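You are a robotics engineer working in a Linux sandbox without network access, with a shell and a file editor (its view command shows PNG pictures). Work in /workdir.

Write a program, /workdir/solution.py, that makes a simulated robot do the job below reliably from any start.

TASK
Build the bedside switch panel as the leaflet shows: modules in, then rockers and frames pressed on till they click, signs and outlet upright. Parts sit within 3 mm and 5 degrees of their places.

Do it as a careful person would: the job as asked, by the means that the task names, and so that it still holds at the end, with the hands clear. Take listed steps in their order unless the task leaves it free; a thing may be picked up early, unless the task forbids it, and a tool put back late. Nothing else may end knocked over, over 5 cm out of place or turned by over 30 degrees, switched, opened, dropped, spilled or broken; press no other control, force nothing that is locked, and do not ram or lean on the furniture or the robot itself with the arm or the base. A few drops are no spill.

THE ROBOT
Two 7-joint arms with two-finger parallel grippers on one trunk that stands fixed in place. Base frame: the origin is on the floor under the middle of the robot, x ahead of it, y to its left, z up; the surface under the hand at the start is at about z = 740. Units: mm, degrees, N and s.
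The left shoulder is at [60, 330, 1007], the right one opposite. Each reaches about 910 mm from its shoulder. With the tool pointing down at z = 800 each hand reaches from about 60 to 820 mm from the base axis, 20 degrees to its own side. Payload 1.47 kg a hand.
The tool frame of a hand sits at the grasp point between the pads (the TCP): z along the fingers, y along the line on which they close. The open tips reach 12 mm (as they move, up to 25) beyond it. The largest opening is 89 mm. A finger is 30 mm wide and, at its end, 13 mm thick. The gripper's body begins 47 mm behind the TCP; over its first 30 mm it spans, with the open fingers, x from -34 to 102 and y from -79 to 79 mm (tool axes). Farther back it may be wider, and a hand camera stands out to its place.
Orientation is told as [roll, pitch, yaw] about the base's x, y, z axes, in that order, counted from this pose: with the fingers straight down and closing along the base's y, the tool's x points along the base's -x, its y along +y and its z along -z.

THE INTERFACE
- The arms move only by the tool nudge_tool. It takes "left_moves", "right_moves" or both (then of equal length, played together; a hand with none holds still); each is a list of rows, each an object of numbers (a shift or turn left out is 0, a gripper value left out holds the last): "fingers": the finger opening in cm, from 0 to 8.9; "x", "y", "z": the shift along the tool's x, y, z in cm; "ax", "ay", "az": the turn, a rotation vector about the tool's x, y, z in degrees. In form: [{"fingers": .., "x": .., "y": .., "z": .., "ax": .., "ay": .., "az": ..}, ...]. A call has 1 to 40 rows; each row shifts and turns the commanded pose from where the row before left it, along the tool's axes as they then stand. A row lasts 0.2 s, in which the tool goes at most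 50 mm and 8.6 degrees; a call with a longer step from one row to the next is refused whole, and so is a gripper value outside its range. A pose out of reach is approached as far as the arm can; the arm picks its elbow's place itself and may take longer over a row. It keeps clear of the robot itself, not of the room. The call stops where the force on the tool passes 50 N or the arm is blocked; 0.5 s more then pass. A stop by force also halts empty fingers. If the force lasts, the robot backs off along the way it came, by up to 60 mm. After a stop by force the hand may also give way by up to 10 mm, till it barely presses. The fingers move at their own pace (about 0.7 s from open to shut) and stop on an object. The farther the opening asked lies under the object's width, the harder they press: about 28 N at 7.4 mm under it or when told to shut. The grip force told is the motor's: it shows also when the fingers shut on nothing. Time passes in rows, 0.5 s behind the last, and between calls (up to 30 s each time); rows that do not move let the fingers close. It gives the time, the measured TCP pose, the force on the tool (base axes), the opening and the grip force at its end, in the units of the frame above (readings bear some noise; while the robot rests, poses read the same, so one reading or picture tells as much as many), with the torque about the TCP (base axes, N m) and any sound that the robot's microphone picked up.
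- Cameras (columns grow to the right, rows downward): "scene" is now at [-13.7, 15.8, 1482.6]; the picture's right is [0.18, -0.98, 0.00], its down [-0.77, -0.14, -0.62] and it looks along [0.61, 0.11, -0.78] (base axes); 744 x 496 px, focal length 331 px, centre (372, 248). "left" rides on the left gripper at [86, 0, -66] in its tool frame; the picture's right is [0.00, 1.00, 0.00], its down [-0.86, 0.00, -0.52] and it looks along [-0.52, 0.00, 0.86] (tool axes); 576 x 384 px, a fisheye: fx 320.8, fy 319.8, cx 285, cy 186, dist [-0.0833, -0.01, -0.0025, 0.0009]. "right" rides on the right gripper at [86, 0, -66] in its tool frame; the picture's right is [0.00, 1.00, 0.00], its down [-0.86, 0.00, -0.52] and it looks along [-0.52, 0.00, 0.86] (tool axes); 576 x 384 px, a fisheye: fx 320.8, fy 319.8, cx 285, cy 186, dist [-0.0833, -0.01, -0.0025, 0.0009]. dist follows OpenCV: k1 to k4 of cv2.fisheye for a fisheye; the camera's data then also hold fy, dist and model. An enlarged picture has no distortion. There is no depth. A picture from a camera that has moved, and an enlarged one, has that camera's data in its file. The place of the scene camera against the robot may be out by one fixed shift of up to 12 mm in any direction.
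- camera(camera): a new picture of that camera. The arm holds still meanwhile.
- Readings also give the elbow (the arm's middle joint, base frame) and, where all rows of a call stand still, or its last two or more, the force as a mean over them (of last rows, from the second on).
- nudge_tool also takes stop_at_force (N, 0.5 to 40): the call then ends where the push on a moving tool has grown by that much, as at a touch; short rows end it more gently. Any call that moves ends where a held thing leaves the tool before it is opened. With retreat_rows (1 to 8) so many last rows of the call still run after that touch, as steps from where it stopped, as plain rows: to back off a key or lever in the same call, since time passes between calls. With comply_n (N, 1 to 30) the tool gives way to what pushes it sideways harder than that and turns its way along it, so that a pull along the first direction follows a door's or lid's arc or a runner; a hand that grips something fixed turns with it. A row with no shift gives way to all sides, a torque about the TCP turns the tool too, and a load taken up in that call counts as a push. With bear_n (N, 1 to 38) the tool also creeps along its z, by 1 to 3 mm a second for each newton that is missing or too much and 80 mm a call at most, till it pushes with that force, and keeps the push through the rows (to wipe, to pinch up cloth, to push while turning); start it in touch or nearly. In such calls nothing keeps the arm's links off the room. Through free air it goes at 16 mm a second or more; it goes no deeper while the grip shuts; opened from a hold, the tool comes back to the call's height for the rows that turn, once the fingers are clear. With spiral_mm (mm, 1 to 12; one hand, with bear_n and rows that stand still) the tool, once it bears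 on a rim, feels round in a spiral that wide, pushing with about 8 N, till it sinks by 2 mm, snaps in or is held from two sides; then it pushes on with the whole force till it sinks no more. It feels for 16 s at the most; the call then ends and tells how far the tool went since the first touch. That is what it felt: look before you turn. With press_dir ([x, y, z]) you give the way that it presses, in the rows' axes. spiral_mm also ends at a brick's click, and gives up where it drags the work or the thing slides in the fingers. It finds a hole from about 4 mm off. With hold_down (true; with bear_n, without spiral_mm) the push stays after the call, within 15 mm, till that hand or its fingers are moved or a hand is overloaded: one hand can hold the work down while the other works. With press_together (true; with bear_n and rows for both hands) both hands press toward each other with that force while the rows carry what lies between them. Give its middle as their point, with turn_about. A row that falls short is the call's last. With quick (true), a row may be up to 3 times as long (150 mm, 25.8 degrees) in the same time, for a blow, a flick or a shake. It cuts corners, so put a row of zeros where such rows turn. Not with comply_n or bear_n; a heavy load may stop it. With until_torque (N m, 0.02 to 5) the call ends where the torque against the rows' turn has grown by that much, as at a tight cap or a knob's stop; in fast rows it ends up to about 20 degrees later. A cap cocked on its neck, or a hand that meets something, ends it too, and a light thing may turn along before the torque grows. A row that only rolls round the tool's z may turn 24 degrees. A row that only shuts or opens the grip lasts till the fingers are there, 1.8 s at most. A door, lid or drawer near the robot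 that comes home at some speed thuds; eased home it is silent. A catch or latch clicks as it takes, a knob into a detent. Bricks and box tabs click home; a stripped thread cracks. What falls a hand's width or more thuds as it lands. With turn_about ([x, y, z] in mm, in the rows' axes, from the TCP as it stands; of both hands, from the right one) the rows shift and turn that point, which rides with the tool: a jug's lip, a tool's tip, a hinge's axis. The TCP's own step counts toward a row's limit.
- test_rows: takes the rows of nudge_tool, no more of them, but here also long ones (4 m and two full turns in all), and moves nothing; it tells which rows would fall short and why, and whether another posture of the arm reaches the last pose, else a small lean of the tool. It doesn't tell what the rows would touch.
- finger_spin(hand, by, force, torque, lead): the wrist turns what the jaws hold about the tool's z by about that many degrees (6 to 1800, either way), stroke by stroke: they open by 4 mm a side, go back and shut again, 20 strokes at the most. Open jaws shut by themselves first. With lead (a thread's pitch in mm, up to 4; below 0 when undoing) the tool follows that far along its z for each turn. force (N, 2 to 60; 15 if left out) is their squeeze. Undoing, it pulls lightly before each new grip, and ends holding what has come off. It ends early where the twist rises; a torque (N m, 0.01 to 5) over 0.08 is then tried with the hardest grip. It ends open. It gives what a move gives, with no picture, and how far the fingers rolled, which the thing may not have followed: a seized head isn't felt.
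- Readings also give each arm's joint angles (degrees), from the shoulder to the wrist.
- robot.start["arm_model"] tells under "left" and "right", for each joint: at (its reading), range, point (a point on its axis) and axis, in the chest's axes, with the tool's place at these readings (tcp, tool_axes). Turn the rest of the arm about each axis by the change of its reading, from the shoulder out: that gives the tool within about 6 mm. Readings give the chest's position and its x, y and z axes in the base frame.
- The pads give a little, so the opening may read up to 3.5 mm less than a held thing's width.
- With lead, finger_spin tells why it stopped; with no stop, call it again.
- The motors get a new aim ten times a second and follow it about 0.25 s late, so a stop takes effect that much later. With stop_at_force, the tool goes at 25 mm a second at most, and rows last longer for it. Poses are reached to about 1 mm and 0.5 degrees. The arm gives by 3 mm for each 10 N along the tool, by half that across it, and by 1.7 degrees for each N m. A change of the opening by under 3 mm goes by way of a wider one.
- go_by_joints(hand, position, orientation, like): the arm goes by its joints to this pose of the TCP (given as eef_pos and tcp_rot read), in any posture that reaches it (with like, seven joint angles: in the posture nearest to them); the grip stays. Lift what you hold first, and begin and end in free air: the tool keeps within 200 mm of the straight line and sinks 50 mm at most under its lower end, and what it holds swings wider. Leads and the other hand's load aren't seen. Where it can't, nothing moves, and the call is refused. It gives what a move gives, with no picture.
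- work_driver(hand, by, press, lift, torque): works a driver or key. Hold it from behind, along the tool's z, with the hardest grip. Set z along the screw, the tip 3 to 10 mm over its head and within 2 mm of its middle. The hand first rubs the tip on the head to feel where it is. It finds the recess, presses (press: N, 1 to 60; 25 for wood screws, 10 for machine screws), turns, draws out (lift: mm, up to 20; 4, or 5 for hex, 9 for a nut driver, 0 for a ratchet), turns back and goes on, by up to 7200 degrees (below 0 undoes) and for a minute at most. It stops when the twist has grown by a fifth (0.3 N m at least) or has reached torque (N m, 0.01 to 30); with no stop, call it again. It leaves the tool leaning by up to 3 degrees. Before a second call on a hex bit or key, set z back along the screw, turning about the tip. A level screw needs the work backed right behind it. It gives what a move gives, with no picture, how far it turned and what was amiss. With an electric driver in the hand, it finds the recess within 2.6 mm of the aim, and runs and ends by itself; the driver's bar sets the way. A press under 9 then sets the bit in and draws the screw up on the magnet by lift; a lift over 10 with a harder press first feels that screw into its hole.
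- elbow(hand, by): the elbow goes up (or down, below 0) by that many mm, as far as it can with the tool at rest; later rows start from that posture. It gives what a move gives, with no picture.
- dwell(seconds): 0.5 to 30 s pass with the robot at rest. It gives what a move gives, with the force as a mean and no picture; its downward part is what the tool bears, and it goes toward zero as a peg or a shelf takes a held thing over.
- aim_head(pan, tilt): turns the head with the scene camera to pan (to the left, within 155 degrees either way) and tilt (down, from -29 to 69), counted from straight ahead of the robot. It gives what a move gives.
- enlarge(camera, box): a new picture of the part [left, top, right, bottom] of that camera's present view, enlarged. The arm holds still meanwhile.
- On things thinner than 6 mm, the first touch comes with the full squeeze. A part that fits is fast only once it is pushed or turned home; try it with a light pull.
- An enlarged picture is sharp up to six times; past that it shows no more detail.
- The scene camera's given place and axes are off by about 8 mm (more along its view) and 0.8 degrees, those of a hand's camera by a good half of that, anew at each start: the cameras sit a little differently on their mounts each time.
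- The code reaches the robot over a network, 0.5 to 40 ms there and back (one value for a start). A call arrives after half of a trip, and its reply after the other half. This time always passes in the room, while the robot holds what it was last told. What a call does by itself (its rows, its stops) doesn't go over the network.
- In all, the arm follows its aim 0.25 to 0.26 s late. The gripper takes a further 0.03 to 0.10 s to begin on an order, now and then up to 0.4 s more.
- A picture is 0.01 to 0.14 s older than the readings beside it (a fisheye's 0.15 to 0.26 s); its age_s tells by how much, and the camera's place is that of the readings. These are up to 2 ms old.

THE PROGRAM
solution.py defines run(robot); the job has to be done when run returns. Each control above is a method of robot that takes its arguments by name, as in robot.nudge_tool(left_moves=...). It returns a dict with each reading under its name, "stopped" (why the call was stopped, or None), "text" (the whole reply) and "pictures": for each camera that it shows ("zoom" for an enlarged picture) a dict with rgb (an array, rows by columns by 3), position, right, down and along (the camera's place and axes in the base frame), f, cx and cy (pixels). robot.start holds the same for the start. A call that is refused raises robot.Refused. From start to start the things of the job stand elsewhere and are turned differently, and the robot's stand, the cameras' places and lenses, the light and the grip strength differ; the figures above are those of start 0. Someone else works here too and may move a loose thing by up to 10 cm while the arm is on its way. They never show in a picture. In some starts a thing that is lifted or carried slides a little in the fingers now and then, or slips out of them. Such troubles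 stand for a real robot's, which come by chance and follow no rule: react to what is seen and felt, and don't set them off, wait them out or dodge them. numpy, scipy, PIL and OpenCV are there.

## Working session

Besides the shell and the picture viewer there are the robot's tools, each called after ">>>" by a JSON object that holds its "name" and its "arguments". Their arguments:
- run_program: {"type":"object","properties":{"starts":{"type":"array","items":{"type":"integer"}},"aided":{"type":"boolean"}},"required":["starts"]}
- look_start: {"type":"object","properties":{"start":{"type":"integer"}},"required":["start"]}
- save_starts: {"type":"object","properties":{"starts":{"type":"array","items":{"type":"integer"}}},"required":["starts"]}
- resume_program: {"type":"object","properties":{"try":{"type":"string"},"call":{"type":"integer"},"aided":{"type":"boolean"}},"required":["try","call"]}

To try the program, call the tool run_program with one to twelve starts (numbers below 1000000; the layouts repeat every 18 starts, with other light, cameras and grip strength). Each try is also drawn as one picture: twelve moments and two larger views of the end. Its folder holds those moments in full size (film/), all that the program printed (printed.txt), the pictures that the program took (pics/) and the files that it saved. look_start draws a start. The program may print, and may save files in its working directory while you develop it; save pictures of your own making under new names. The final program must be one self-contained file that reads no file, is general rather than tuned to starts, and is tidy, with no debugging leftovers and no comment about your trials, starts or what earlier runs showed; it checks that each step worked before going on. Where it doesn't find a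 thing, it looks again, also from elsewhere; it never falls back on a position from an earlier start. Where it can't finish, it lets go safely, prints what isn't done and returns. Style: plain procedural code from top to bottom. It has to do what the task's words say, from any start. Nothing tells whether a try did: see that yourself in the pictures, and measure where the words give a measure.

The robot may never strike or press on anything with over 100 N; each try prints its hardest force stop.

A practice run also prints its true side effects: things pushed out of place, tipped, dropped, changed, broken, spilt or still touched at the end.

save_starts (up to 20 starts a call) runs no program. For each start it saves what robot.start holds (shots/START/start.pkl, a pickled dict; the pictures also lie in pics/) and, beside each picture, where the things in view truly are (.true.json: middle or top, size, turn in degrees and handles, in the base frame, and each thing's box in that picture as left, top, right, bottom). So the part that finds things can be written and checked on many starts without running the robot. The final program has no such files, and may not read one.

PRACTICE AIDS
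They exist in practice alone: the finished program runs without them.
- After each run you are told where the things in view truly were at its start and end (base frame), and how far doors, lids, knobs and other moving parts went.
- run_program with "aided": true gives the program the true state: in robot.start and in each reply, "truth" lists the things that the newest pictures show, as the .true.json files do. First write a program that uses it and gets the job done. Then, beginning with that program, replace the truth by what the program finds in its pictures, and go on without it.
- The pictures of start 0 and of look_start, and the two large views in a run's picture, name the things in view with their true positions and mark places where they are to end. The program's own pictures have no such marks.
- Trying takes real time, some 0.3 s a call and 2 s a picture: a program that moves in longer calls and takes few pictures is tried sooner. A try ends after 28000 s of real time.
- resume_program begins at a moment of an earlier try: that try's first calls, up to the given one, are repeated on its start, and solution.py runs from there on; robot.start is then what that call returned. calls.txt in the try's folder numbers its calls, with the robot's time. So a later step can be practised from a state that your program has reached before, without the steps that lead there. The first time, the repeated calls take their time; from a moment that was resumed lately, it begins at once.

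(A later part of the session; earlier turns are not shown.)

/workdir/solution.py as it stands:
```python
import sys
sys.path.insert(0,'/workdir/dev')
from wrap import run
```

>>> {"name": "run_program", "arguments": {"starts": [120,121,122,123,124,125,128,130,134,1234,20011,777777]}}

```text
start 120: the program ran to its end; ended at 998 s after 715 calls; force stops 0; side effects: none; picture: runs/033_start120/film.png
truly, at the start (base frame, mm): wide switch module middle [634.0, -9.0, 767.0], turned 22.0 degrees; wide switch module middle [657.0, -231.0, 767.0], turned 19.0 degrees; wide switch module middle [759.0, 313.0, 767.0], turned 115.0 degrees; wide switch module middle [700.0, -98.0, 767.0], turned -14.0 degrees; narrow switch module middle [504.0, 230.0, 767.0], turned 130.0 degrees; narrow switch module middle [435.0, 171.0, 757.0], turned -178.0 degrees; narrow switch module middle [628.0, -109.0, 767.0], turned -50.0 degrees; outlet module middle [783.0, -294.0, 765.0], turned -3.0 degrees; wide rocker middle [776.0, -85.0, 752.0], turned -79.0 degrees; wide rocker middle [754.0, 140.0, 754.0], turned 96.0 degrees; wide rocker middle [734.0, -411.0, 751.0], turned -15.0 degrees; wide rocker middle [634.0, 70.0, 754.0], turned -156.0 degrees; narrow rocker middle [768.0, 253.0, 754.0], turned -109.0 degrees; narrow rocker middle [430.0, -214.0, 744.0], turned 179.0 degrees; narrow rocker middle [703.0, 230.0, 754.0], turned 130.0 degrees; cover frame middle [488.0, 340.0, 756.0], turned -67.0 degrees
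truly, at the end (base frame, mm): wide switch module middle [530.0, 109.0, 773.0], turned 90.0 degrees; wide switch module middle [530.0, 19.0, 773.0], turned 91.0 degrees; wide switch module middle [530.0, 139.0, 773.0], turned 90.0 degrees; wide switch module middle [530.0, 49.0, 773.0], turned 90.0 degrees; narrow switch module middle [530.0, -34.0, 773.0], turned 90.0 degrees; narrow switch module middle [530.0, -54.0, 773.0], turned 90.0 degrees; narrow switch module middle [530.0, -74.0, 773.0], turned -90.0 degrees; outlet module middle [530.0, -143.0, 774.0], turned -90.0 degrees; wide rocker middle [530.0, 139.0, 790.0], turned -90.0 degrees; wide rocker middle [530.0, 109.0, 790.0], turned -90.0 degrees; wide rocker middle [530.0, 49.0, 790.0], turned -90.0 degrees; wide rocker middle [530.0, 19.0, 790.0], turned -90.0 degrees; narrow rocker middle [530.0, -34.0, 790.0], turned -90.0 degrees; narrow rocker middle [530.0, -54.0, 790.0], turned -90.0 degrees; narrow rocker middle [530.0, -74.0, 790.0], turned -90.0 degrees; cover frame middle [530.0, 124.0, 784.0], turned -90.0 degrees
The panel is built.
real 1890 cpu 192; take failed wide module; bear6; spiral; bear6; press_on fram

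start 121: the program ran to its end; ended at 994 s after 741 calls; force stops 0; side effects: none; picture: runs/033_start121/film.png
truly, at the start (base frame, mm): wide switch module middle [548.0, 82.0, 767.0], turned -90.0 degrees; wide switch module middle [548.0, -115.0, 767.0], turned -90.0 degrees; wide switch module middle [567.0, 261.0, 767.0], turned 64.0 degrees; wide switch module middle [535.0, -31.0, 767.0], turned 64.0 degrees; narrow switch module middle [712.0, 184.0, 749.0], turned -31.0 degrees; narrow switch module middle [582.0, 199.0, 767.0], turned -121.0 degrees; narrow switch module middle [696.0, 308.0, 757.0], turned 110.0 degrees; outlet module middle [533.0, -244.0, 768.0], turned 103.0 degrees; wide rocker middle [651.0, -54.0, 754.0], turned -89.0 degrees; wide rocker middle [421.0, 418.0, 754.0], turned 139.0 degrees; wide rocker middle [572.0, -356.0, 752.0], turned 150.0 degrees; wide rocker middle [552.0, 127.0, 754.0], turned 91.0 degrees; narrow rocker middle [478.0, 425.0, 754.0], turned 163.0 degrees; narrow rocker middle [590.0, 33.0, 754.0], turned 85.0 degrees; narrow rocker middle [674.0, 20.0, 753.0], turned 94.0 degrees; cover frame middle [456.0, 312.0, 756.0], turned -16.0 degrees
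truly, at the end (base frame, mm): wide switch module middle [430.0, 159.0, 773.0], turned -90.0 degrees; wide switch module middle [430.0, 69.0, 773.0], turned -90.0 degrees; wide switch module middle [430.0, 189.0, 773.0], turned 90.0 degrees; wide switch module middle [430.0, 99.0, 773.0], turned 90.0 degrees; narrow switch module middle [430.0, -24.0, 773.0], turned 90.0 degrees; narrow switch module middle [431.0, -4.0, 773.0], turned 90.0 degrees; narrow switch module middle [430.0, 16.0, 773.0], turned 89.0 degrees; outlet module middle [430.0, -93.0, 774.0], turned -90.0 degrees; wide rocker middle [430.0, 189.0, 790.0], turned -90.0 degrees; wide rocker middle [430.0, 159.0, 790.0], turned -90.0 degrees; wide rocker middle [430.0, 99.0, 790.0], turned -90.0 degrees; wide rocker middle [430.0, 69.0, 790.0], turned -90.0 degrees; narrow rocker middle [430.0, 16.0, 790.0], turned -90.0 degrees; narrow rocker middle [431.0, -4.0, 790.0], turned -90.0 degrees; narrow rocker middle [430.0, -24.0, 790.0], turned -90.0 degrees; cover frame middle [430.0, 84.0, 784.0], turned -90.0 degrees
The panel is built.
real 1926 cpu 184; take failed wide module; bear6; bear6; spiral; bear6; spiral

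start 122: the program ran to its end; ended at 982 s after 743 calls; force stops 0; side effects: none; picture: runs/033_start122/film.png
truly, at the start (base frame, mm): wide switch module middle [507.0, 259.0, 767.0], turned -120.0 degrees; wide switch module middle [613.0, -152.0, 755.0], turned -4.0 degrees; wide switch module middle [602.0, 321.0, 757.0], turned 38.0 degrees; wide switch module middle [448.0, -48.0, 767.0], turned -90.0 degrees; narrow switch module middle [408.0, 332.0, 767.0], turned -147.0 degrees; narrow switch module middle [517.0, 92.0, 767.0], turned 160.0 degrees; narrow switch module middle [423.0, 49.0, 767.0], turned 165.0 degrees; outlet module middle [444.0, -152.0, 768.0], turned 160.0 degrees; wide rocker middle [528.0, -168.0, 754.0], turned 16.0 degrees; wide rocker middle [560.0, 194.0, 754.0], turned -64.0 degrees; wide rocker middle [432.0, -339.0, 754.0], turned 42.0 degrees; wide rocker middle [239.0, 175.0, 744.0], turned -174.0 degrees; narrow rocker middle [368.0, 435.0, 752.0], turned 69.0 degrees; narrow rocker middle [420.0, -240.0, 754.0], turned -176.0 degrees; narrow rocker middle [591.0, 59.0, 744.0], turned -179.0 degrees; cover frame middle [325.0, 325.0, 756.0], turned -90.0 degrees
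truly, at the end (base frame, mm): wide switch module middle [331.0, 158.0, 773.0], turned -90.0 degrees; wide switch module middle [330.0, 69.0, 773.0], turned -89.0 degrees; wide switch module middle [330.0, 188.0, 773.0], turned 90.0 degrees; wide switch module middle [330.0, 99.0, 773.0], turned -90.0 degrees; narrow switch module middle [330.0, 15.0, 773.0], turned 90.0 degrees; narrow switch module middle [330.0, -5.0, 773.0], turned 89.0 degrees; narrow switch module middle [331.0, -26.0, 773.0], turned 90.0 degrees; outlet module middle [330.0, -94.0, 774.0], turned -90.0 degrees; wide rocker middle [330.0, 188.0, 790.0], turned -90.0 degrees; wide rocker middle [331.0, 158.0, 790.0], turned -90.0 degrees; wide rocker middle [330.0, 99.0, 790.0], turned -90.0 degrees; wide rocker middle [330.0, 69.0, 790.0], turned -90.0 degrees; narrow rocker middle [330.0, 15.0, 790.0], turned -90.0 degrees; narrow rocker middle [330.0, -5.0, 790.0], turned -90.0 degrees; narrow rocker middle [331.0, -26.0, 790.0], turned -90.0 degrees; cover frame middle [330.0, 84.0, 784.0], turned -90.0 degrees
Slipped out of the fingers: wide module
The panel is built.
real 1873 cpu 163; refused left [281.7 139.8 867.4] y-41 u[ 44 -37 -82]; left h

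start 123: the program ran to its end; ended at 1285 s after 846 calls; force stops 0; side effects: none; picture: runs/033_start123/film.png
truly, at the start (base frame, mm): wide switch module middle [692.0, 358.0, 757.0], turned -11.0 degrees; wide switch module middle [634.0, -76.0, 767.0], turned 44.0 degrees; wide switch module middle [486.0, 508.0, 767.0], turned -179.0 degrees; wide switch module middle [715.0, 67.0, 755.0], turned 3.0 degrees; narrow switch module middle [688.0, 464.0, 762.0], turned 67.0 degrees; narrow switch module middle [628.0, 68.0, 767.0], turned -13.0 degrees; narrow switch module middle [559.0, 259.0, 767.0], turned -47.0 degrees; outlet module middle [548.0, -93.0, 768.0], turned -90.0 degrees; wide rocker middle [545.0, 325.0, 754.0], turned -96.0 degrees; wide rocker middle [695.0, 257.0, 744.0], turned -176.0 degrees; wide rocker middle [665.0, -143.0, 754.0], turned -55.0 degrees; wide rocker middle [631.0, 166.0, 754.0], turned 72.0 degrees; narrow rocker middle [618.0, 388.0, 754.0], turned 104.0 degrees; narrow rocker middle [575.0, 81.0, 754.0], turned 94.0 degrees; narrow rocker middle [647.0, 268.0, 754.0], turned -169.0 degrees; cover frame middle [378.0, 426.0, 756.0], turned 176.0 degrees
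truly, at the end (base frame, mm): wide switch module middle [430.0, 259.0, 773.0], turned 90.0 degrees; wide switch module middle [431.0, 169.0, 773.0], turned 89.0 degrees; wide switch module middle [430.0, 289.0, 773.0], turned 90.0 degrees; wide switch module middle [431.0, 199.0, 773.0], turned -90.0 degrees; narrow switch module middle [431.0, 116.0, 773.0], turned -90.0 degrees; narrow switch module middle [431.0, 76.0, 773.0], turned -90.0 degrees; narrow switch module middle [431.0, 96.0, 773.0], turned -90.0 degrees; outlet module middle [431.0, 7.0, 774.0], turned -90.0 degrees; wide rocker middle [430.0, 289.0, 790.0], turned -90.0 degrees; wide rocker middle [430.0, 259.0, 790.0], turned -90.0 degrees; wide rocker middle [431.0, 199.0, 790.0], turned -90.0 degrees; wide rocker middle [431.0, 169.0, 790.0], turned -90.0 degrees; narrow rocker middle [431.0, 116.0, 790.0], turned -89.0 degrees; narrow rocker middle [431.0, 96.0, 790.0], turned -90.0 degrees; narrow rocker middle [431.0, 76.0, 790.0], turned -90.0 degrees; cover frame middle [431.0, 184.0, 784.0], turned 90.0 degrees
Slipped out of the fingers: narrow module
Slipped out of the fingers: orange rocker
Slipped out of the fingers: orange rocker
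The panel is built.
real 2445 cpu 355; stock v 9 missing ['narrow module']; stock v 10 missing [];

start 124: the program ran to its end; ended at 915 s after 714 calls; force stops 0; side effects: none; picture: runs/033_start124/film.png
truly, at the start (base frame, mm): wide switch module middle [639.0, 18.0, 757.0], turned -13.0 degrees; wide switch module middle [463.0, -306.0, 767.0], turned -143.0 degrees; wide switch module middle [383.0, 374.0, 767.0], turned -2.0 degrees; wide switch module middle [498.0, -98.0, 767.0], turned -90.0 degrees; narrow switch module middle [580.0, 141.0, 767.0], turned -84.0 degrees; narrow switch module middle [488.0, -20.0, 767.0], turned -31.0 degrees; narrow switch module middle [295.0, -114.0, 757.0], turned 178.0 degrees; outlet module middle [358.0, -387.0, 768.0], turned -106.0 degrees; wide rocker middle [484.0, -230.0, 754.0], turned 76.0 degrees; wide rocker middle [661.0, 266.0, 744.0], turned -115.0 degrees; wide rocker middle [571.0, -242.0, 754.0], turned 7.0 degrees; wide rocker middle [578.0, 60.0, 754.0], turned -90.0 degrees; narrow rocker middle [568.0, -53.0, 754.0], turned 64.0 degrees; narrow rocker middle [484.0, -379.0, 754.0], turned -123.0 degrees; narrow rocker middle [506.0, 104.0, 754.0], turned 167.0 degrees; cover frame middle [345.0, 267.0, 756.0], turned -168.0 degrees
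truly, at the end (base frame, mm): wide switch module middle [380.0, 108.0, 773.0], turned -90.0 degrees; wide switch module middle [380.0, 19.0, 773.0], turned -90.0 degrees; wide switch module middle [380.0, 138.0, 773.0], turned -90.0 degrees; wide switch module middle [380.0, 49.0, 773.0], turned -91.0 degrees; narrow switch module middle [380.0, -35.0, 773.0], turned -90.0 degrees; narrow switch module middle [380.0, -55.0, 773.0], turned -91.0 degrees; narrow switch module middle [380.0, -75.0, 773.0], turned -90.0 degrees; outlet module middle [380.0, -143.0, 774.0], turned -90.0 degrees; wide rocker middle [380.0, 138.0, 790.0], turned -90.0 degrees; wide rocker middle [380.0, 108.0, 790.0], turned -90.0 degrees; wide rocker middle [380.0, 49.0, 790.0], turned -90.0 degrees; wide rocker middle [380.0, 19.0, 790.0], turned -90.0 degrees; narrow rocker middle [380.0, -35.0, 790.0], turned -90.0 degrees; narrow rocker middle [380.0, -55.0, 790.0], turned -90.0 degrees; narrow rocker middle [380.0, -75.0, 790.0], turned -90.0 degrees; cover frame middle [380.0, 34.0, 784.0], turned 90.0 degrees
The panel is built.
real 1765 cpu 142; bear6; spiral; bear6; bear6; bear6; bear6; bear6; spiral; pr

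start 125: the program ran to its end; ended at 945 s after 736 calls; force stops 0; side effects: none; picture: runs/033_start125/film.png
truly, at the start (base frame, mm): wide switch module middle [688.0, 61.0, 762.0], turned 65.0 degrees; wide switch module middle [467.0, -248.0, 767.0], turned -32.0 degrees; wide switch module middle [531.0, 329.0, 767.0], turned -96.0 degrees; wide switch module middle [578.0, 78.0, 767.0], turned 5.0 degrees; narrow switch module middle [691.0, 346.0, 757.0], turned -169.0 degrees; narrow switch module middle [661.0, 160.0, 767.0], turned 152.0 degrees; narrow switch module middle [655.0, 508.0, 767.0], turned 131.0 degrees; outlet module middle [548.0, -93.0, 768.0], turned -90.0 degrees; wide rocker middle [651.0, -114.0, 754.0], turned 90.0 degrees; wide rocker middle [610.0, 290.0, 754.0], turned -70.0 degrees; wide rocker middle [628.0, -70.0, 754.0], turned -90.0 degrees; wide rocker middle [532.0, 252.0, 754.0], turned 118.0 degrees; narrow rocker middle [576.0, 167.0, 754.0], turned -53.0 degrees; narrow rocker middle [680.0, -204.0, 749.0], turned 0.0 degrees; narrow rocker middle [661.0, 10.0, 754.0], turned -80.0 degrees; cover frame middle [431.0, 489.0, 756.0], turned 91.0 degrees
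truly, at the end (base frame, mm): wide switch module middle [430.0, 199.0, 773.0], turned 90.0 degrees; wide switch module middle [430.0, 169.0, 773.0], turned 91.0 degrees; wide switch module middle [430.0, 288.0, 773.0], turned -90.0 degrees; wide switch module middle [430.0, 258.0, 773.0], turned 90.0 degrees; narrow switch module middle [430.0, 95.0, 773.0], turned 90.0 degrees; narrow switch module middle [430.0, 75.0, 773.0], turned 90.0 degrees; narrow switch module middle [430.0, 115.0, 773.0], turned 90.0 degrees; outlet module middle [430.0, 7.0, 774.0], turned -90.0 degrees; wide rocker middle [430.0, 288.0, 790.0], turned -90.0 degrees; wide rocker middle [430.0, 258.0, 790.0], turned -90.0 degrees; wide rocker middle [430.0, 199.0, 790.0], turned -90.0 degrees; wide rocker middle [430.0, 169.0, 790.0], turned -90.0 degrees; narrow rocker middle [430.0, 115.0, 790.0], turned -90.0 degrees; narrow rocker middle [430.0, 95.0, 790.0], turned -90.0 degrees; narrow rocker middle [430.0, 75.0, 790.0], turned -90.0 degrees; cover frame middle [430.0, 184.0, 784.0], turned 90.0 degrees
The panel is built.
real 1823 cpu 165; bear6; spiral; take failed frame

start 128: the program ran to its end; ended at 934 s after 711 calls; force stops 0; side effects: none; picture: runs/033_start128/film.png
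truly, at the start (base frame, mm): wide switch module middle [591.0, 131.0, 757.0], turned 173.0 degrees; wide switch module middle [430.0, -196.0, 767.0], turned 77.0 degrees; wide switch module middle [398.0, 239.0, 767.0], turned -103.0 degrees; wide switch module middle [561.0, -54.0, 767.0], turned 131.0 degrees; narrow switch module middle [344.0, 357.0, 753.0], turned -76.0 degrees; narrow switch module middle [476.0, -71.0, 767.0], turned -173.0 degrees; narrow switch module middle [418.0, 92.0, 767.0], turned 178.0 degrees; outlet module middle [590.0, -385.0, 764.0], turned 23.0 degrees; wide rocker middle [434.0, -144.0, 754.0], turned -80.0 degrees; wide rocker middle [477.0, 141.0, 754.0], turned -49.0 degrees; wide rocker middle [524.0, -161.0, 754.0], turned 73.0 degrees; wide rocker middle [495.0, 22.0, 754.0], turned 151.0 degrees; narrow rocker middle [561.0, 297.0, 754.0], turned -16.0 degrees; narrow rocker middle [514.0, -355.0, 754.0], turned 43.0 degrees; narrow rocker middle [447.0, -284.0, 754.0], turned 41.0 degrees; cover frame middle [284.0, 222.0, 756.0], turned 179.0 degrees
truly, at the end (base frame, mm): wide switch module middle [330.0, 58.0, 773.0], turned -90.0 degrees; wide switch module middle [331.0, -31.0, 773.0], turned -90.0 degrees; wide switch module middle [330.0, 88.0, 773.0], turned -90.0 degrees; wide switch module middle [331.0, -1.0, 773.0], turned 90.0 degrees; narrow switch module middle [330.0, -85.0, 773.0], turned 90.0 degrees; narrow switch module middle [331.0, -125.0, 773.0], turned 90.0 degrees; narrow switch module middle [331.0, -105.0, 773.0], turned -90.0 degrees; outlet module middle [330.0, -194.0, 774.0], turned -89.0 degrees; wide rocker middle [330.0, 88.0, 790.0], turned -90.0 degrees; wide rocker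 middle [330.0, 58.0, 790.0], turned -90.0 degrees; wide rocker middle [331.0, -1.0, 790.0], turned -90.0 degrees; wide rocker middle [331.0, -31.0, 790.0], turned -90.0 degrees; narrow rocker middle [330.0, -85.0, 790.0], turned -90.0 degrees; narrow rocker middle [331.0, -105.0, 790.0], turned -90.0 degrees; narrow rocker middle [331.0, -125.0, 790.0], turned -90.0 degrees; cover frame middle [330.0, -16.0, 784.0], turned 90.0 degrees
The panel is built.
real 1849 cpu 156; refused right [ 285.2 -158.5  862.1] y37 u[ 46  35 -82]; rig

start 130: the program ran to its end; ended at 1079 s after 798 calls; force stops 0; side effects: none; picture: runs/033_start130/film.png
truly, at the start (base frame, mm): wide switch module middle [432.0, -28.0, 767.0], turned 115.0 degrees; wide switch module middle [516.0, -319.0, 767.0], turned 107.0 degrees; wide switch module middle [521.0, 94.0, 767.0], turned 29.0 degrees; wide switch module middle [525.0, -140.0, 767.0], turned -5.0 degrees; narrow switch module middle [448.0, 117.0, 767.0], turned -90.0 degrees; narrow switch module middle [456.0, -162.0, 767.0], turned -2.0 degrees; narrow switch module middle [587.0, 251.0, 762.0], turned 55.0 degrees; outlet module middle [487.0, -246.0, 768.0], turned -108.0 degrees; wide rocker middle [286.0, -300.0, 754.0], turned 9.0 degrees; wide rocker middle [446.0, 53.0, 754.0], turned 73.0 degrees; wide rocker middle [589.0, -333.0, 750.0], turned -54.0 degrees; wide rocker middle [572.0, 18.0, 753.0], turned 33.0 degrees; narrow rocker middle [412.0, 202.0, 754.0], turned 103.0 degrees; narrow rocker middle [579.0, -419.0, 749.0], turned 180.0 degrees; narrow rocker middle [582.0, -186.0, 751.0], turned -117.0 degrees; cover frame middle [293.0, 246.0, 756.0], turned 42.0 degrees
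truly, at the end (base frame, mm): wide switch module middle [332.0, 59.0, 773.0], turned -90.0 degrees; wide switch module middle [330.0, -30.0, 773.0], turned -90.0 degrees; wide switch module middle [332.0, 89.0, 773.0], turned -90.0 degrees; wide switch module middle [330.0, 0.0, 773.0], turned -90.0 degrees; narrow switch module middle [331.0, -104.0, 773.0], turned -90.0 degrees; narrow switch module middle [331.0, -124.0, 773.0], turned -91.0 degrees; narrow switch module middle [331.0, -84.0, 773.0], turned -89.0 degrees; outlet module middle [330.0, -193.0, 774.0], turned -90.0 degrees; wide rocker middle [332.0, 89.0, 790.0], turned -90.0 degrees; wide rocker middle [332.0, 59.0, 790.0], turned -90.0 degrees; wide rocker middle [330.0, 0.0, 790.0], turned -90.0 degrees; wide rocker middle [330.0, -30.0, 790.0], turned -90.0 degrees; narrow rocker middle [331.0, -84.0, 790.0], turned -90.0 degrees; narrow rocker middle [331.0, -104.0, 790.0], turned -89.0 degrees; narrow rocker middle [331.0, -124.0, 790.0], turned -89.0 degrees; cover frame middle [331.0, -16.0, 784.0], turned -90.0 degrees
The panel is built.
real 2126 cpu 199; refused right [ 280.4 -157.7  871.9] y38 u[ 45  35 -82]; rig

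start 134: the program ran to its end; ended at 875 s after 698 calls; force stops 0; side effects: none; picture: runs/033_start134/film.png
truly, at the start (base frame, mm): wide switch module middle [448.0, 132.0, 767.0], turned -90.0 degrees; wide switch module middle [448.0, -65.0, 767.0], turned -90.0 degrees; wide switch module middle [464.0, 241.0, 767.0], turned -148.0 degrees; wide switch module middle [509.0, 37.0, 767.0], turned -83.0 degrees; narrow switch module middle [551.0, 358.0, 767.0], turned 29.0 degrees; narrow switch module middle [534.0, -23.0, 767.0], turned -143.0 degrees; narrow switch module middle [594.0, 17.0, 757.0], turned 5.0 degrees; outlet module middle [377.0, -296.0, 768.0], turned -126.0 degrees; wide rocker middle [449.0, -122.0, 754.0], turned 165.0 degrees; wide rocker middle [449.0, 60.0, 754.0], turned -176.0 degrees; wide rocker middle [521.0, -306.0, 752.0], turned 59.0 degrees; wide rocker middle [568.0, 165.0, 754.0], turned 41.0 degrees; narrow rocker middle [488.0, 314.0, 754.0], turned -106.0 degrees; narrow rocker middle [604.0, -180.0, 744.0], turned 60.0 degrees; narrow rocker middle [528.0, 90.0, 754.0], turned -90.0 degrees; cover frame middle [320.0, 400.0, 756.0], turned -54.0 degrees
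truly, at the end (base frame, mm): wide switch module middle [330.0, 209.0, 773.0], turned -90.0 degrees; wide switch module middle [330.0, 120.0, 773.0], turned -89.0 degrees; wide switch module middle [330.0, 240.0, 773.0], turned -90.0 degrees; wide switch module middle [330.0, 151.0, 773.0], turned -90.0 degrees; narrow switch module middle [330.0, 66.0, 773.0], turned -90.0 degrees; narrow switch module middle [331.0, 26.0, 773.0], turned -90.0 degrees; narrow switch module middle [330.0, 46.0, 773.0], turned 89.0 degrees; outlet module middle [330.0, -43.0, 774.0], turned -90.0 degrees; wide rocker middle [330.0, 240.0, 790.0], turned -90.0 degrees; wide rocker middle [330.0, 209.0, 790.0], turned -90.0 degrees; wide rocker middle [330.0, 151.0, 790.0], turned -90.0 degrees; wide rocker middle [330.0, 120.0, 790.0], turned -89.0 degrees; narrow rocker middle [330.0, 66.0, 790.0], turned -90.0 degrees; narrow rocker middle [330.0, 46.0, 790.0], turned -90.0 degrees; narrow rocker middle [331.0, 26.0, 790.0], turned -90.0 degrees; cover frame middle [330.0, 135.0, 784.0], turned -89.0 degrees
The panel is built.
real 1748 cpu 154; refused left [277.7 186.2 868.8] y-33 u[ 48 -32 -82]; left h

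start 1234: the program ran to its end; ended at 820 s after 639 calls; force stops 0; side effects: none; picture: runs/033_start1234/film.png
truly, at the start (base frame, mm): wide switch module middle [548.0, 132.0, 767.0], turned -90.0 degrees; wide switch module middle [548.0, -65.0, 767.0], turned -90.0 degrees; wide switch module middle [667.0, 360.0, 767.0], turned 9.0 degrees; wide switch module middle [557.0, 19.0, 767.0], turned -2.0 degrees; narrow switch module middle [639.0, 106.0, 767.0], turned -4.0 degrees; narrow switch module middle [548.0, 67.0, 767.0], turned -90.0 degrees; narrow switch module middle [548.0, 202.0, 767.0], turned -90.0 degrees; outlet module middle [633.0, -151.0, 768.0], turned -8.0 degrees; wide rocker middle [664.0, 16.0, 754.0], turned -2.0 degrees; wide rocker middle [697.0, 130.0, 744.0], turned 176.0 degrees; wide rocker middle [682.0, -231.0, 751.0], turned 119.0 degrees; wide rocker middle [621.0, 198.0, 754.0], turned -115.0 degrees; narrow rocker middle [666.0, 273.0, 754.0], turned 100.0 degrees; narrow rocker middle [642.0, -76.0, 754.0], turned -44.0 degrees; narrow rocker middle [594.0, 319.0, 754.0], turned -65.0 degrees; cover frame middle [451.0, 416.0, 756.0], turned 162.0 degrees
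truly, at the end (base frame, mm): wide switch module middle [430.0, 209.0, 773.0], turned -90.0 degrees; wide switch module middle [429.0, 120.0, 773.0], turned -90.0 degrees; wide switch module middle [430.0, 238.0, 773.0], turned -90.0 degrees; wide switch module middle [430.0, 150.0, 773.0], turned 89.0 degrees; narrow switch module middle [430.0, 46.0, 773.0], turned -90.0 degrees; narrow switch module middle [430.0, 26.0, 773.0], turned -90.0 degrees; narrow switch module middle [430.0, 66.0, 773.0], turned -90.0 degrees; outlet module middle [430.0, -43.0, 774.0], turned -90.0 degrees; wide rocker middle [430.0, 238.0, 790.0], turned -90.0 degrees; wide rocker middle [430.0, 209.0, 790.0], turned -90.0 degrees; wide rocker middle [430.0, 150.0, 790.0], turned -90.0 degrees; wide rocker middle [429.0, 120.0, 790.0], turned -90.0 degrees; narrow rocker middle [430.0, 66.0, 790.0], turned -90.0 degrees; narrow rocker middle [430.0, 46.0, 790.0], turned -91.0 degrees; narrow rocker middle [430.0, 26.0, 790.0], turned -91.0 degrees; cover frame middle [430.0, 134.0, 784.0], turned 89.0 degrees
The panel is built.
real 1613 cpu 142; refused left [372.3 175.6 869.8] y-26 u[ 51 -25 -82]; bear6;

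start 20011: the program ran to its end; ended at 963 s after 731 calls; force stops 0; side effects: none; picture: runs/033_start20011/film.png
truly, at the start (base frame, mm): wide switch module middle [548.0, 82.0, 767.0], turned -90.0 degrees; wide switch module middle [548.0, -115.0, 767.0], turned -90.0 degrees; wide switch module middle [567.0, 261.0, 767.0], turned 64.0 degrees; wide switch module middle [535.0, -31.0, 767.0], turned 64.0 degrees; narrow switch module middle [712.0, 184.0, 749.0], turned -31.0 degrees; narrow switch module middle [582.0, 199.0, 767.0], turned -121.0 degrees; narrow switch module middle [696.0, 308.0, 757.0], turned 110.0 degrees; outlet module middle [533.0, -244.0, 768.0], turned 103.0 degrees; wide rocker middle [651.0, -54.0, 754.0], turned -89.0 degrees; wide rocker middle [421.0, 418.0, 754.0], turned 139.0 degrees; wide rocker middle [572.0, -356.0, 752.0], turned 150.0 degrees; wide rocker middle [552.0, 127.0, 754.0], turned 91.0 degrees; narrow rocker middle [478.0, 425.0, 754.0], turned 163.0 degrees; narrow rocker middle [590.0, 33.0, 754.0], turned 85.0 degrees; narrow rocker middle [674.0, 20.0, 753.0], turned 94.0 degrees; cover frame middle [456.0, 312.0, 756.0], turned -16.0 degrees
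truly, at the end (base frame, mm): wide switch module middle [430.0, 158.0, 773.0], turned -90.0 degrees; wide switch module middle [430.0, 69.0, 773.0], turned -90.0 degrees; wide switch module middle [430.0, 188.0, 773.0], turned 90.0 degrees; wide switch module middle [430.0, 100.0, 773.0], turned 90.0 degrees; narrow switch module middle [430.0, -24.0, 773.0], turned 90.0 degrees; narrow switch module middle [430.0, -4.0, 773.0], turned 90.0 degrees; narrow switch module middle [430.0, 16.0, 773.0], turned 90.0 degrees; outlet module middle [430.0, -93.0, 774.0], turned -90.0 degrees; wide rocker middle [430.0, 188.0, 790.0], turned -91.0 degrees; wide rocker middle [430.0, 158.0, 790.0], turned -90.0 degrees; wide rocker middle [430.0, 100.0, 790.0], turned -90.0 degrees; wide rocker middle [430.0, 69.0, 790.0], turned -90.0 degrees; narrow rocker middle [430.0, 16.0, 790.0], turned -90.0 degrees; narrow rocker middle [430.0, -4.0, 790.0], turned -90.0 degrees; narrow rocker middle [430.0, -24.0, 790.0], turned -90.0 degrees; cover frame middle [430.0, 84.0, 784.0], turned -90.0 degrees
The panel is built.
real 1889 cpu 159; bear6; bear6; spiral; bear6; spiral; bear6; stopped in row 3

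start 777777: the program ran to its end; ended at 962 s after 742 calls; force stops 0; side effects: none; picture: runs/033_start777777/film.png
truly, at the start (base frame, mm): wide switch module middle [692.0, 358.0, 757.0], turned -11.0 degrees; wide switch module middle [634.0, -76.0, 767.0], turned 44.0 degrees; wide switch module middle [486.0, 508.0, 767.0], turned -179.0 degrees; wide switch module middle [715.0, 67.0, 755.0], turned 3.0 degrees; narrow switch module middle [688.0, 464.0, 762.0], turned 66.0 degrees; narrow switch module middle [628.0, 68.0, 767.0], turned -13.0 degrees; narrow switch module middle [559.0, 259.0, 767.0], turned -47.0 degrees; outlet module middle [548.0, -93.0, 768.0], turned -90.0 degrees; wide rocker middle [545.0, 325.0, 754.0], turned -96.0 degrees; wide rocker middle [695.0, 256.0, 744.0], turned -176.0 degrees; wide rocker middle [665.0, -143.0, 754.0], turned -55.0 degrees; wide rocker middle [631.0, 166.0, 754.0], turned 72.0 degrees; narrow rocker middle [618.0, 388.0, 754.0], turned 104.0 degrees; narrow rocker middle [575.0, 81.0, 754.0], turned 94.0 degrees; narrow rocker middle [647.0, 268.0, 754.0], turned -169.0 degrees; cover frame middle [378.0, 426.0, 756.0], turned 176.0 degrees
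truly, at the end (base frame, mm): wide switch module middle [430.0, 259.0, 773.0], turned 90.0 degrees; wide switch module middle [430.0, 170.0, 773.0], turned 90.0 degrees; wide switch module middle [430.0, 289.0, 773.0], turned 90.0 degrees; wide switch module middle [430.0, 200.0, 773.0], turned -90.0 degrees; narrow switch module middle [430.0, 116.0, 773.0], turned 90.0 degrees; narrow switch module middle [430.0, 76.0, 773.0], turned -90.0 degrees; narrow switch module middle [430.0, 96.0, 773.0], turned -91.0 degrees; outlet module middle [430.0, 7.0, 774.0], turned -90.0 degrees; wide rocker middle [430.0, 289.0, 790.0], turned -90.0 degrees; wide rocker middle [430.0, 259.0, 790.0], turned -90.0 degrees; wide rocker middle [430.0, 200.0, 790.0], turned -90.0 degrees; wide rocker middle [430.0, 170.0, 790.0], turned -90.0 degrees; narrow rocker middle [430.0, 116.0, 790.0], turned -90.0 degrees; narrow rocker middle [430.0, 96.0, 790.0], turned -90.0 degrees; narrow rocker middle [430.0, 76.0, 790.0], turned -91.0 degrees; cover frame middle [430.0, 185.0, 784.0], turned 90.0 degrees
The panel is built.
real 1851 cpu 173; refused left [372.5 221.4 873.4] y-19 u[ 54 -19 -82]; take f
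```

View /workdir/pics/ends.png

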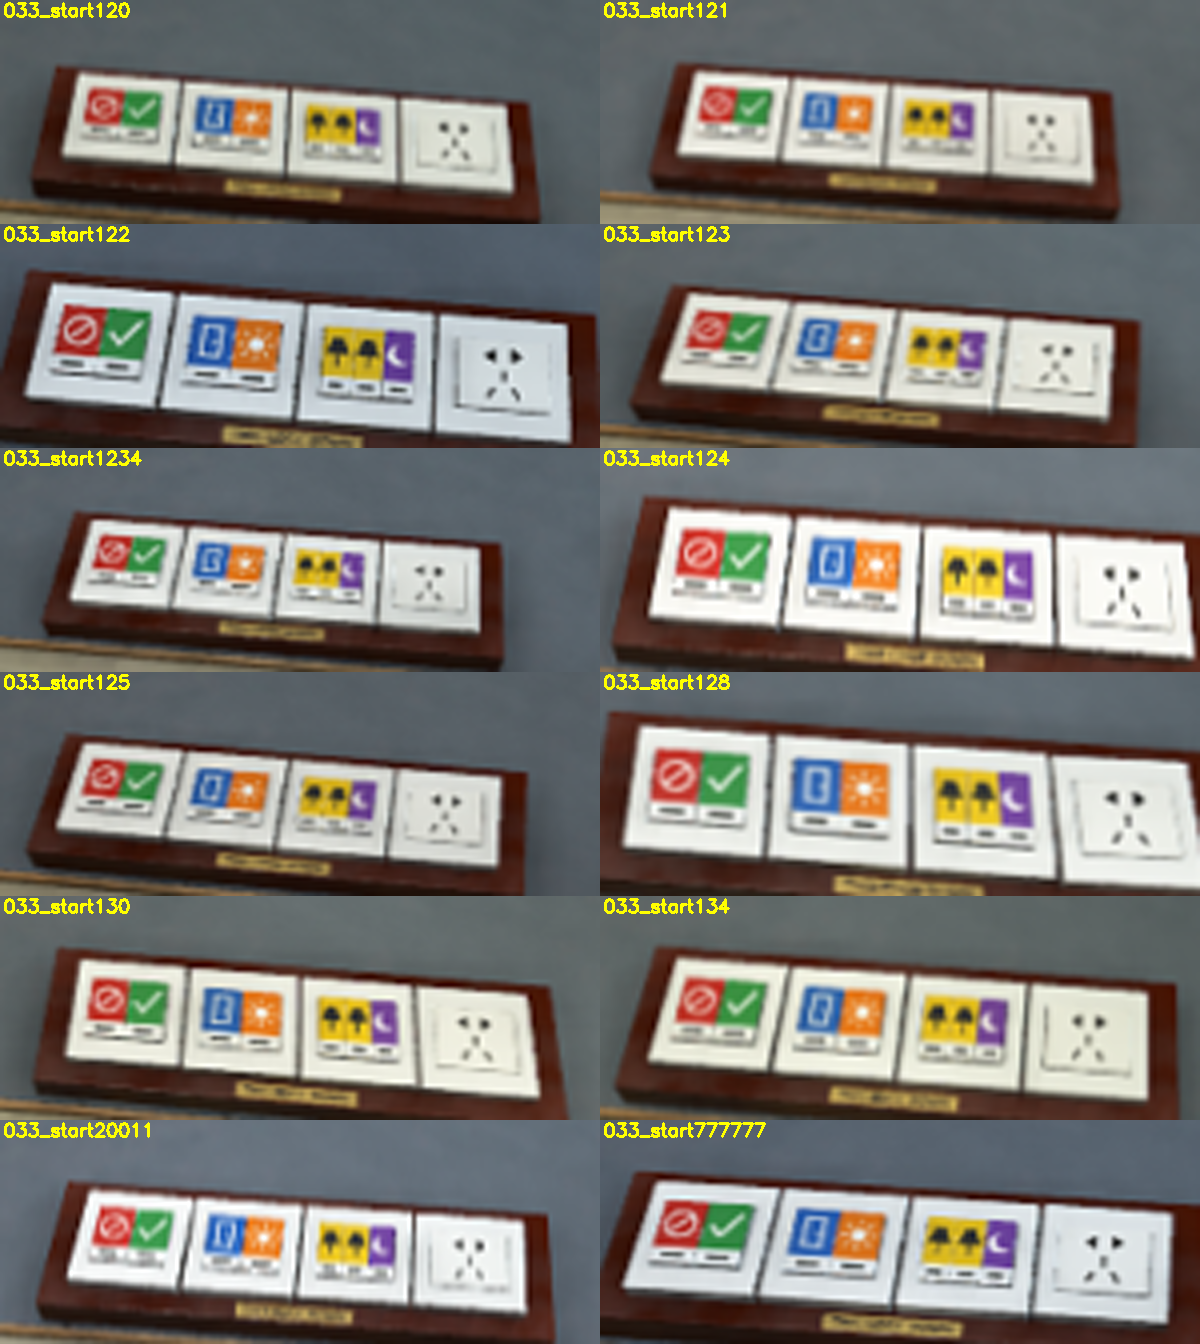

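```bash
cd /workdir; ls; cat dev/final.sh; cat dev/build.sh; cat dev/drop.txt; wc -l src/*.py
```

```text
__pycache__
dev
pics
runs
shots
solution.py
src
start0
cd /workdir; cat src/0*.py | grep -v '# DEBUG' | python3 -c "
import sys,re
s=sys.stdin.read(); s=re.sub(r'\n{4,}','\n\n\n',s); open('solution.py','w').write(s)"
python3 -m py_compile solution.py; wc -l solution.py
cd /workdir; cat src/0*.py > dev/sol.py; wc -l dev/sol.py
0 0
  122 src/01_head.py
  114 src/02_models.py
  160 src/03_vision.py
  397 src/04_find.py
  143 src/05_arms.py
  277 src/06_look.py
  292 src/07_plan.py
  350 src/08_handle.py
  165 src/09_job.py
 2020 total
```

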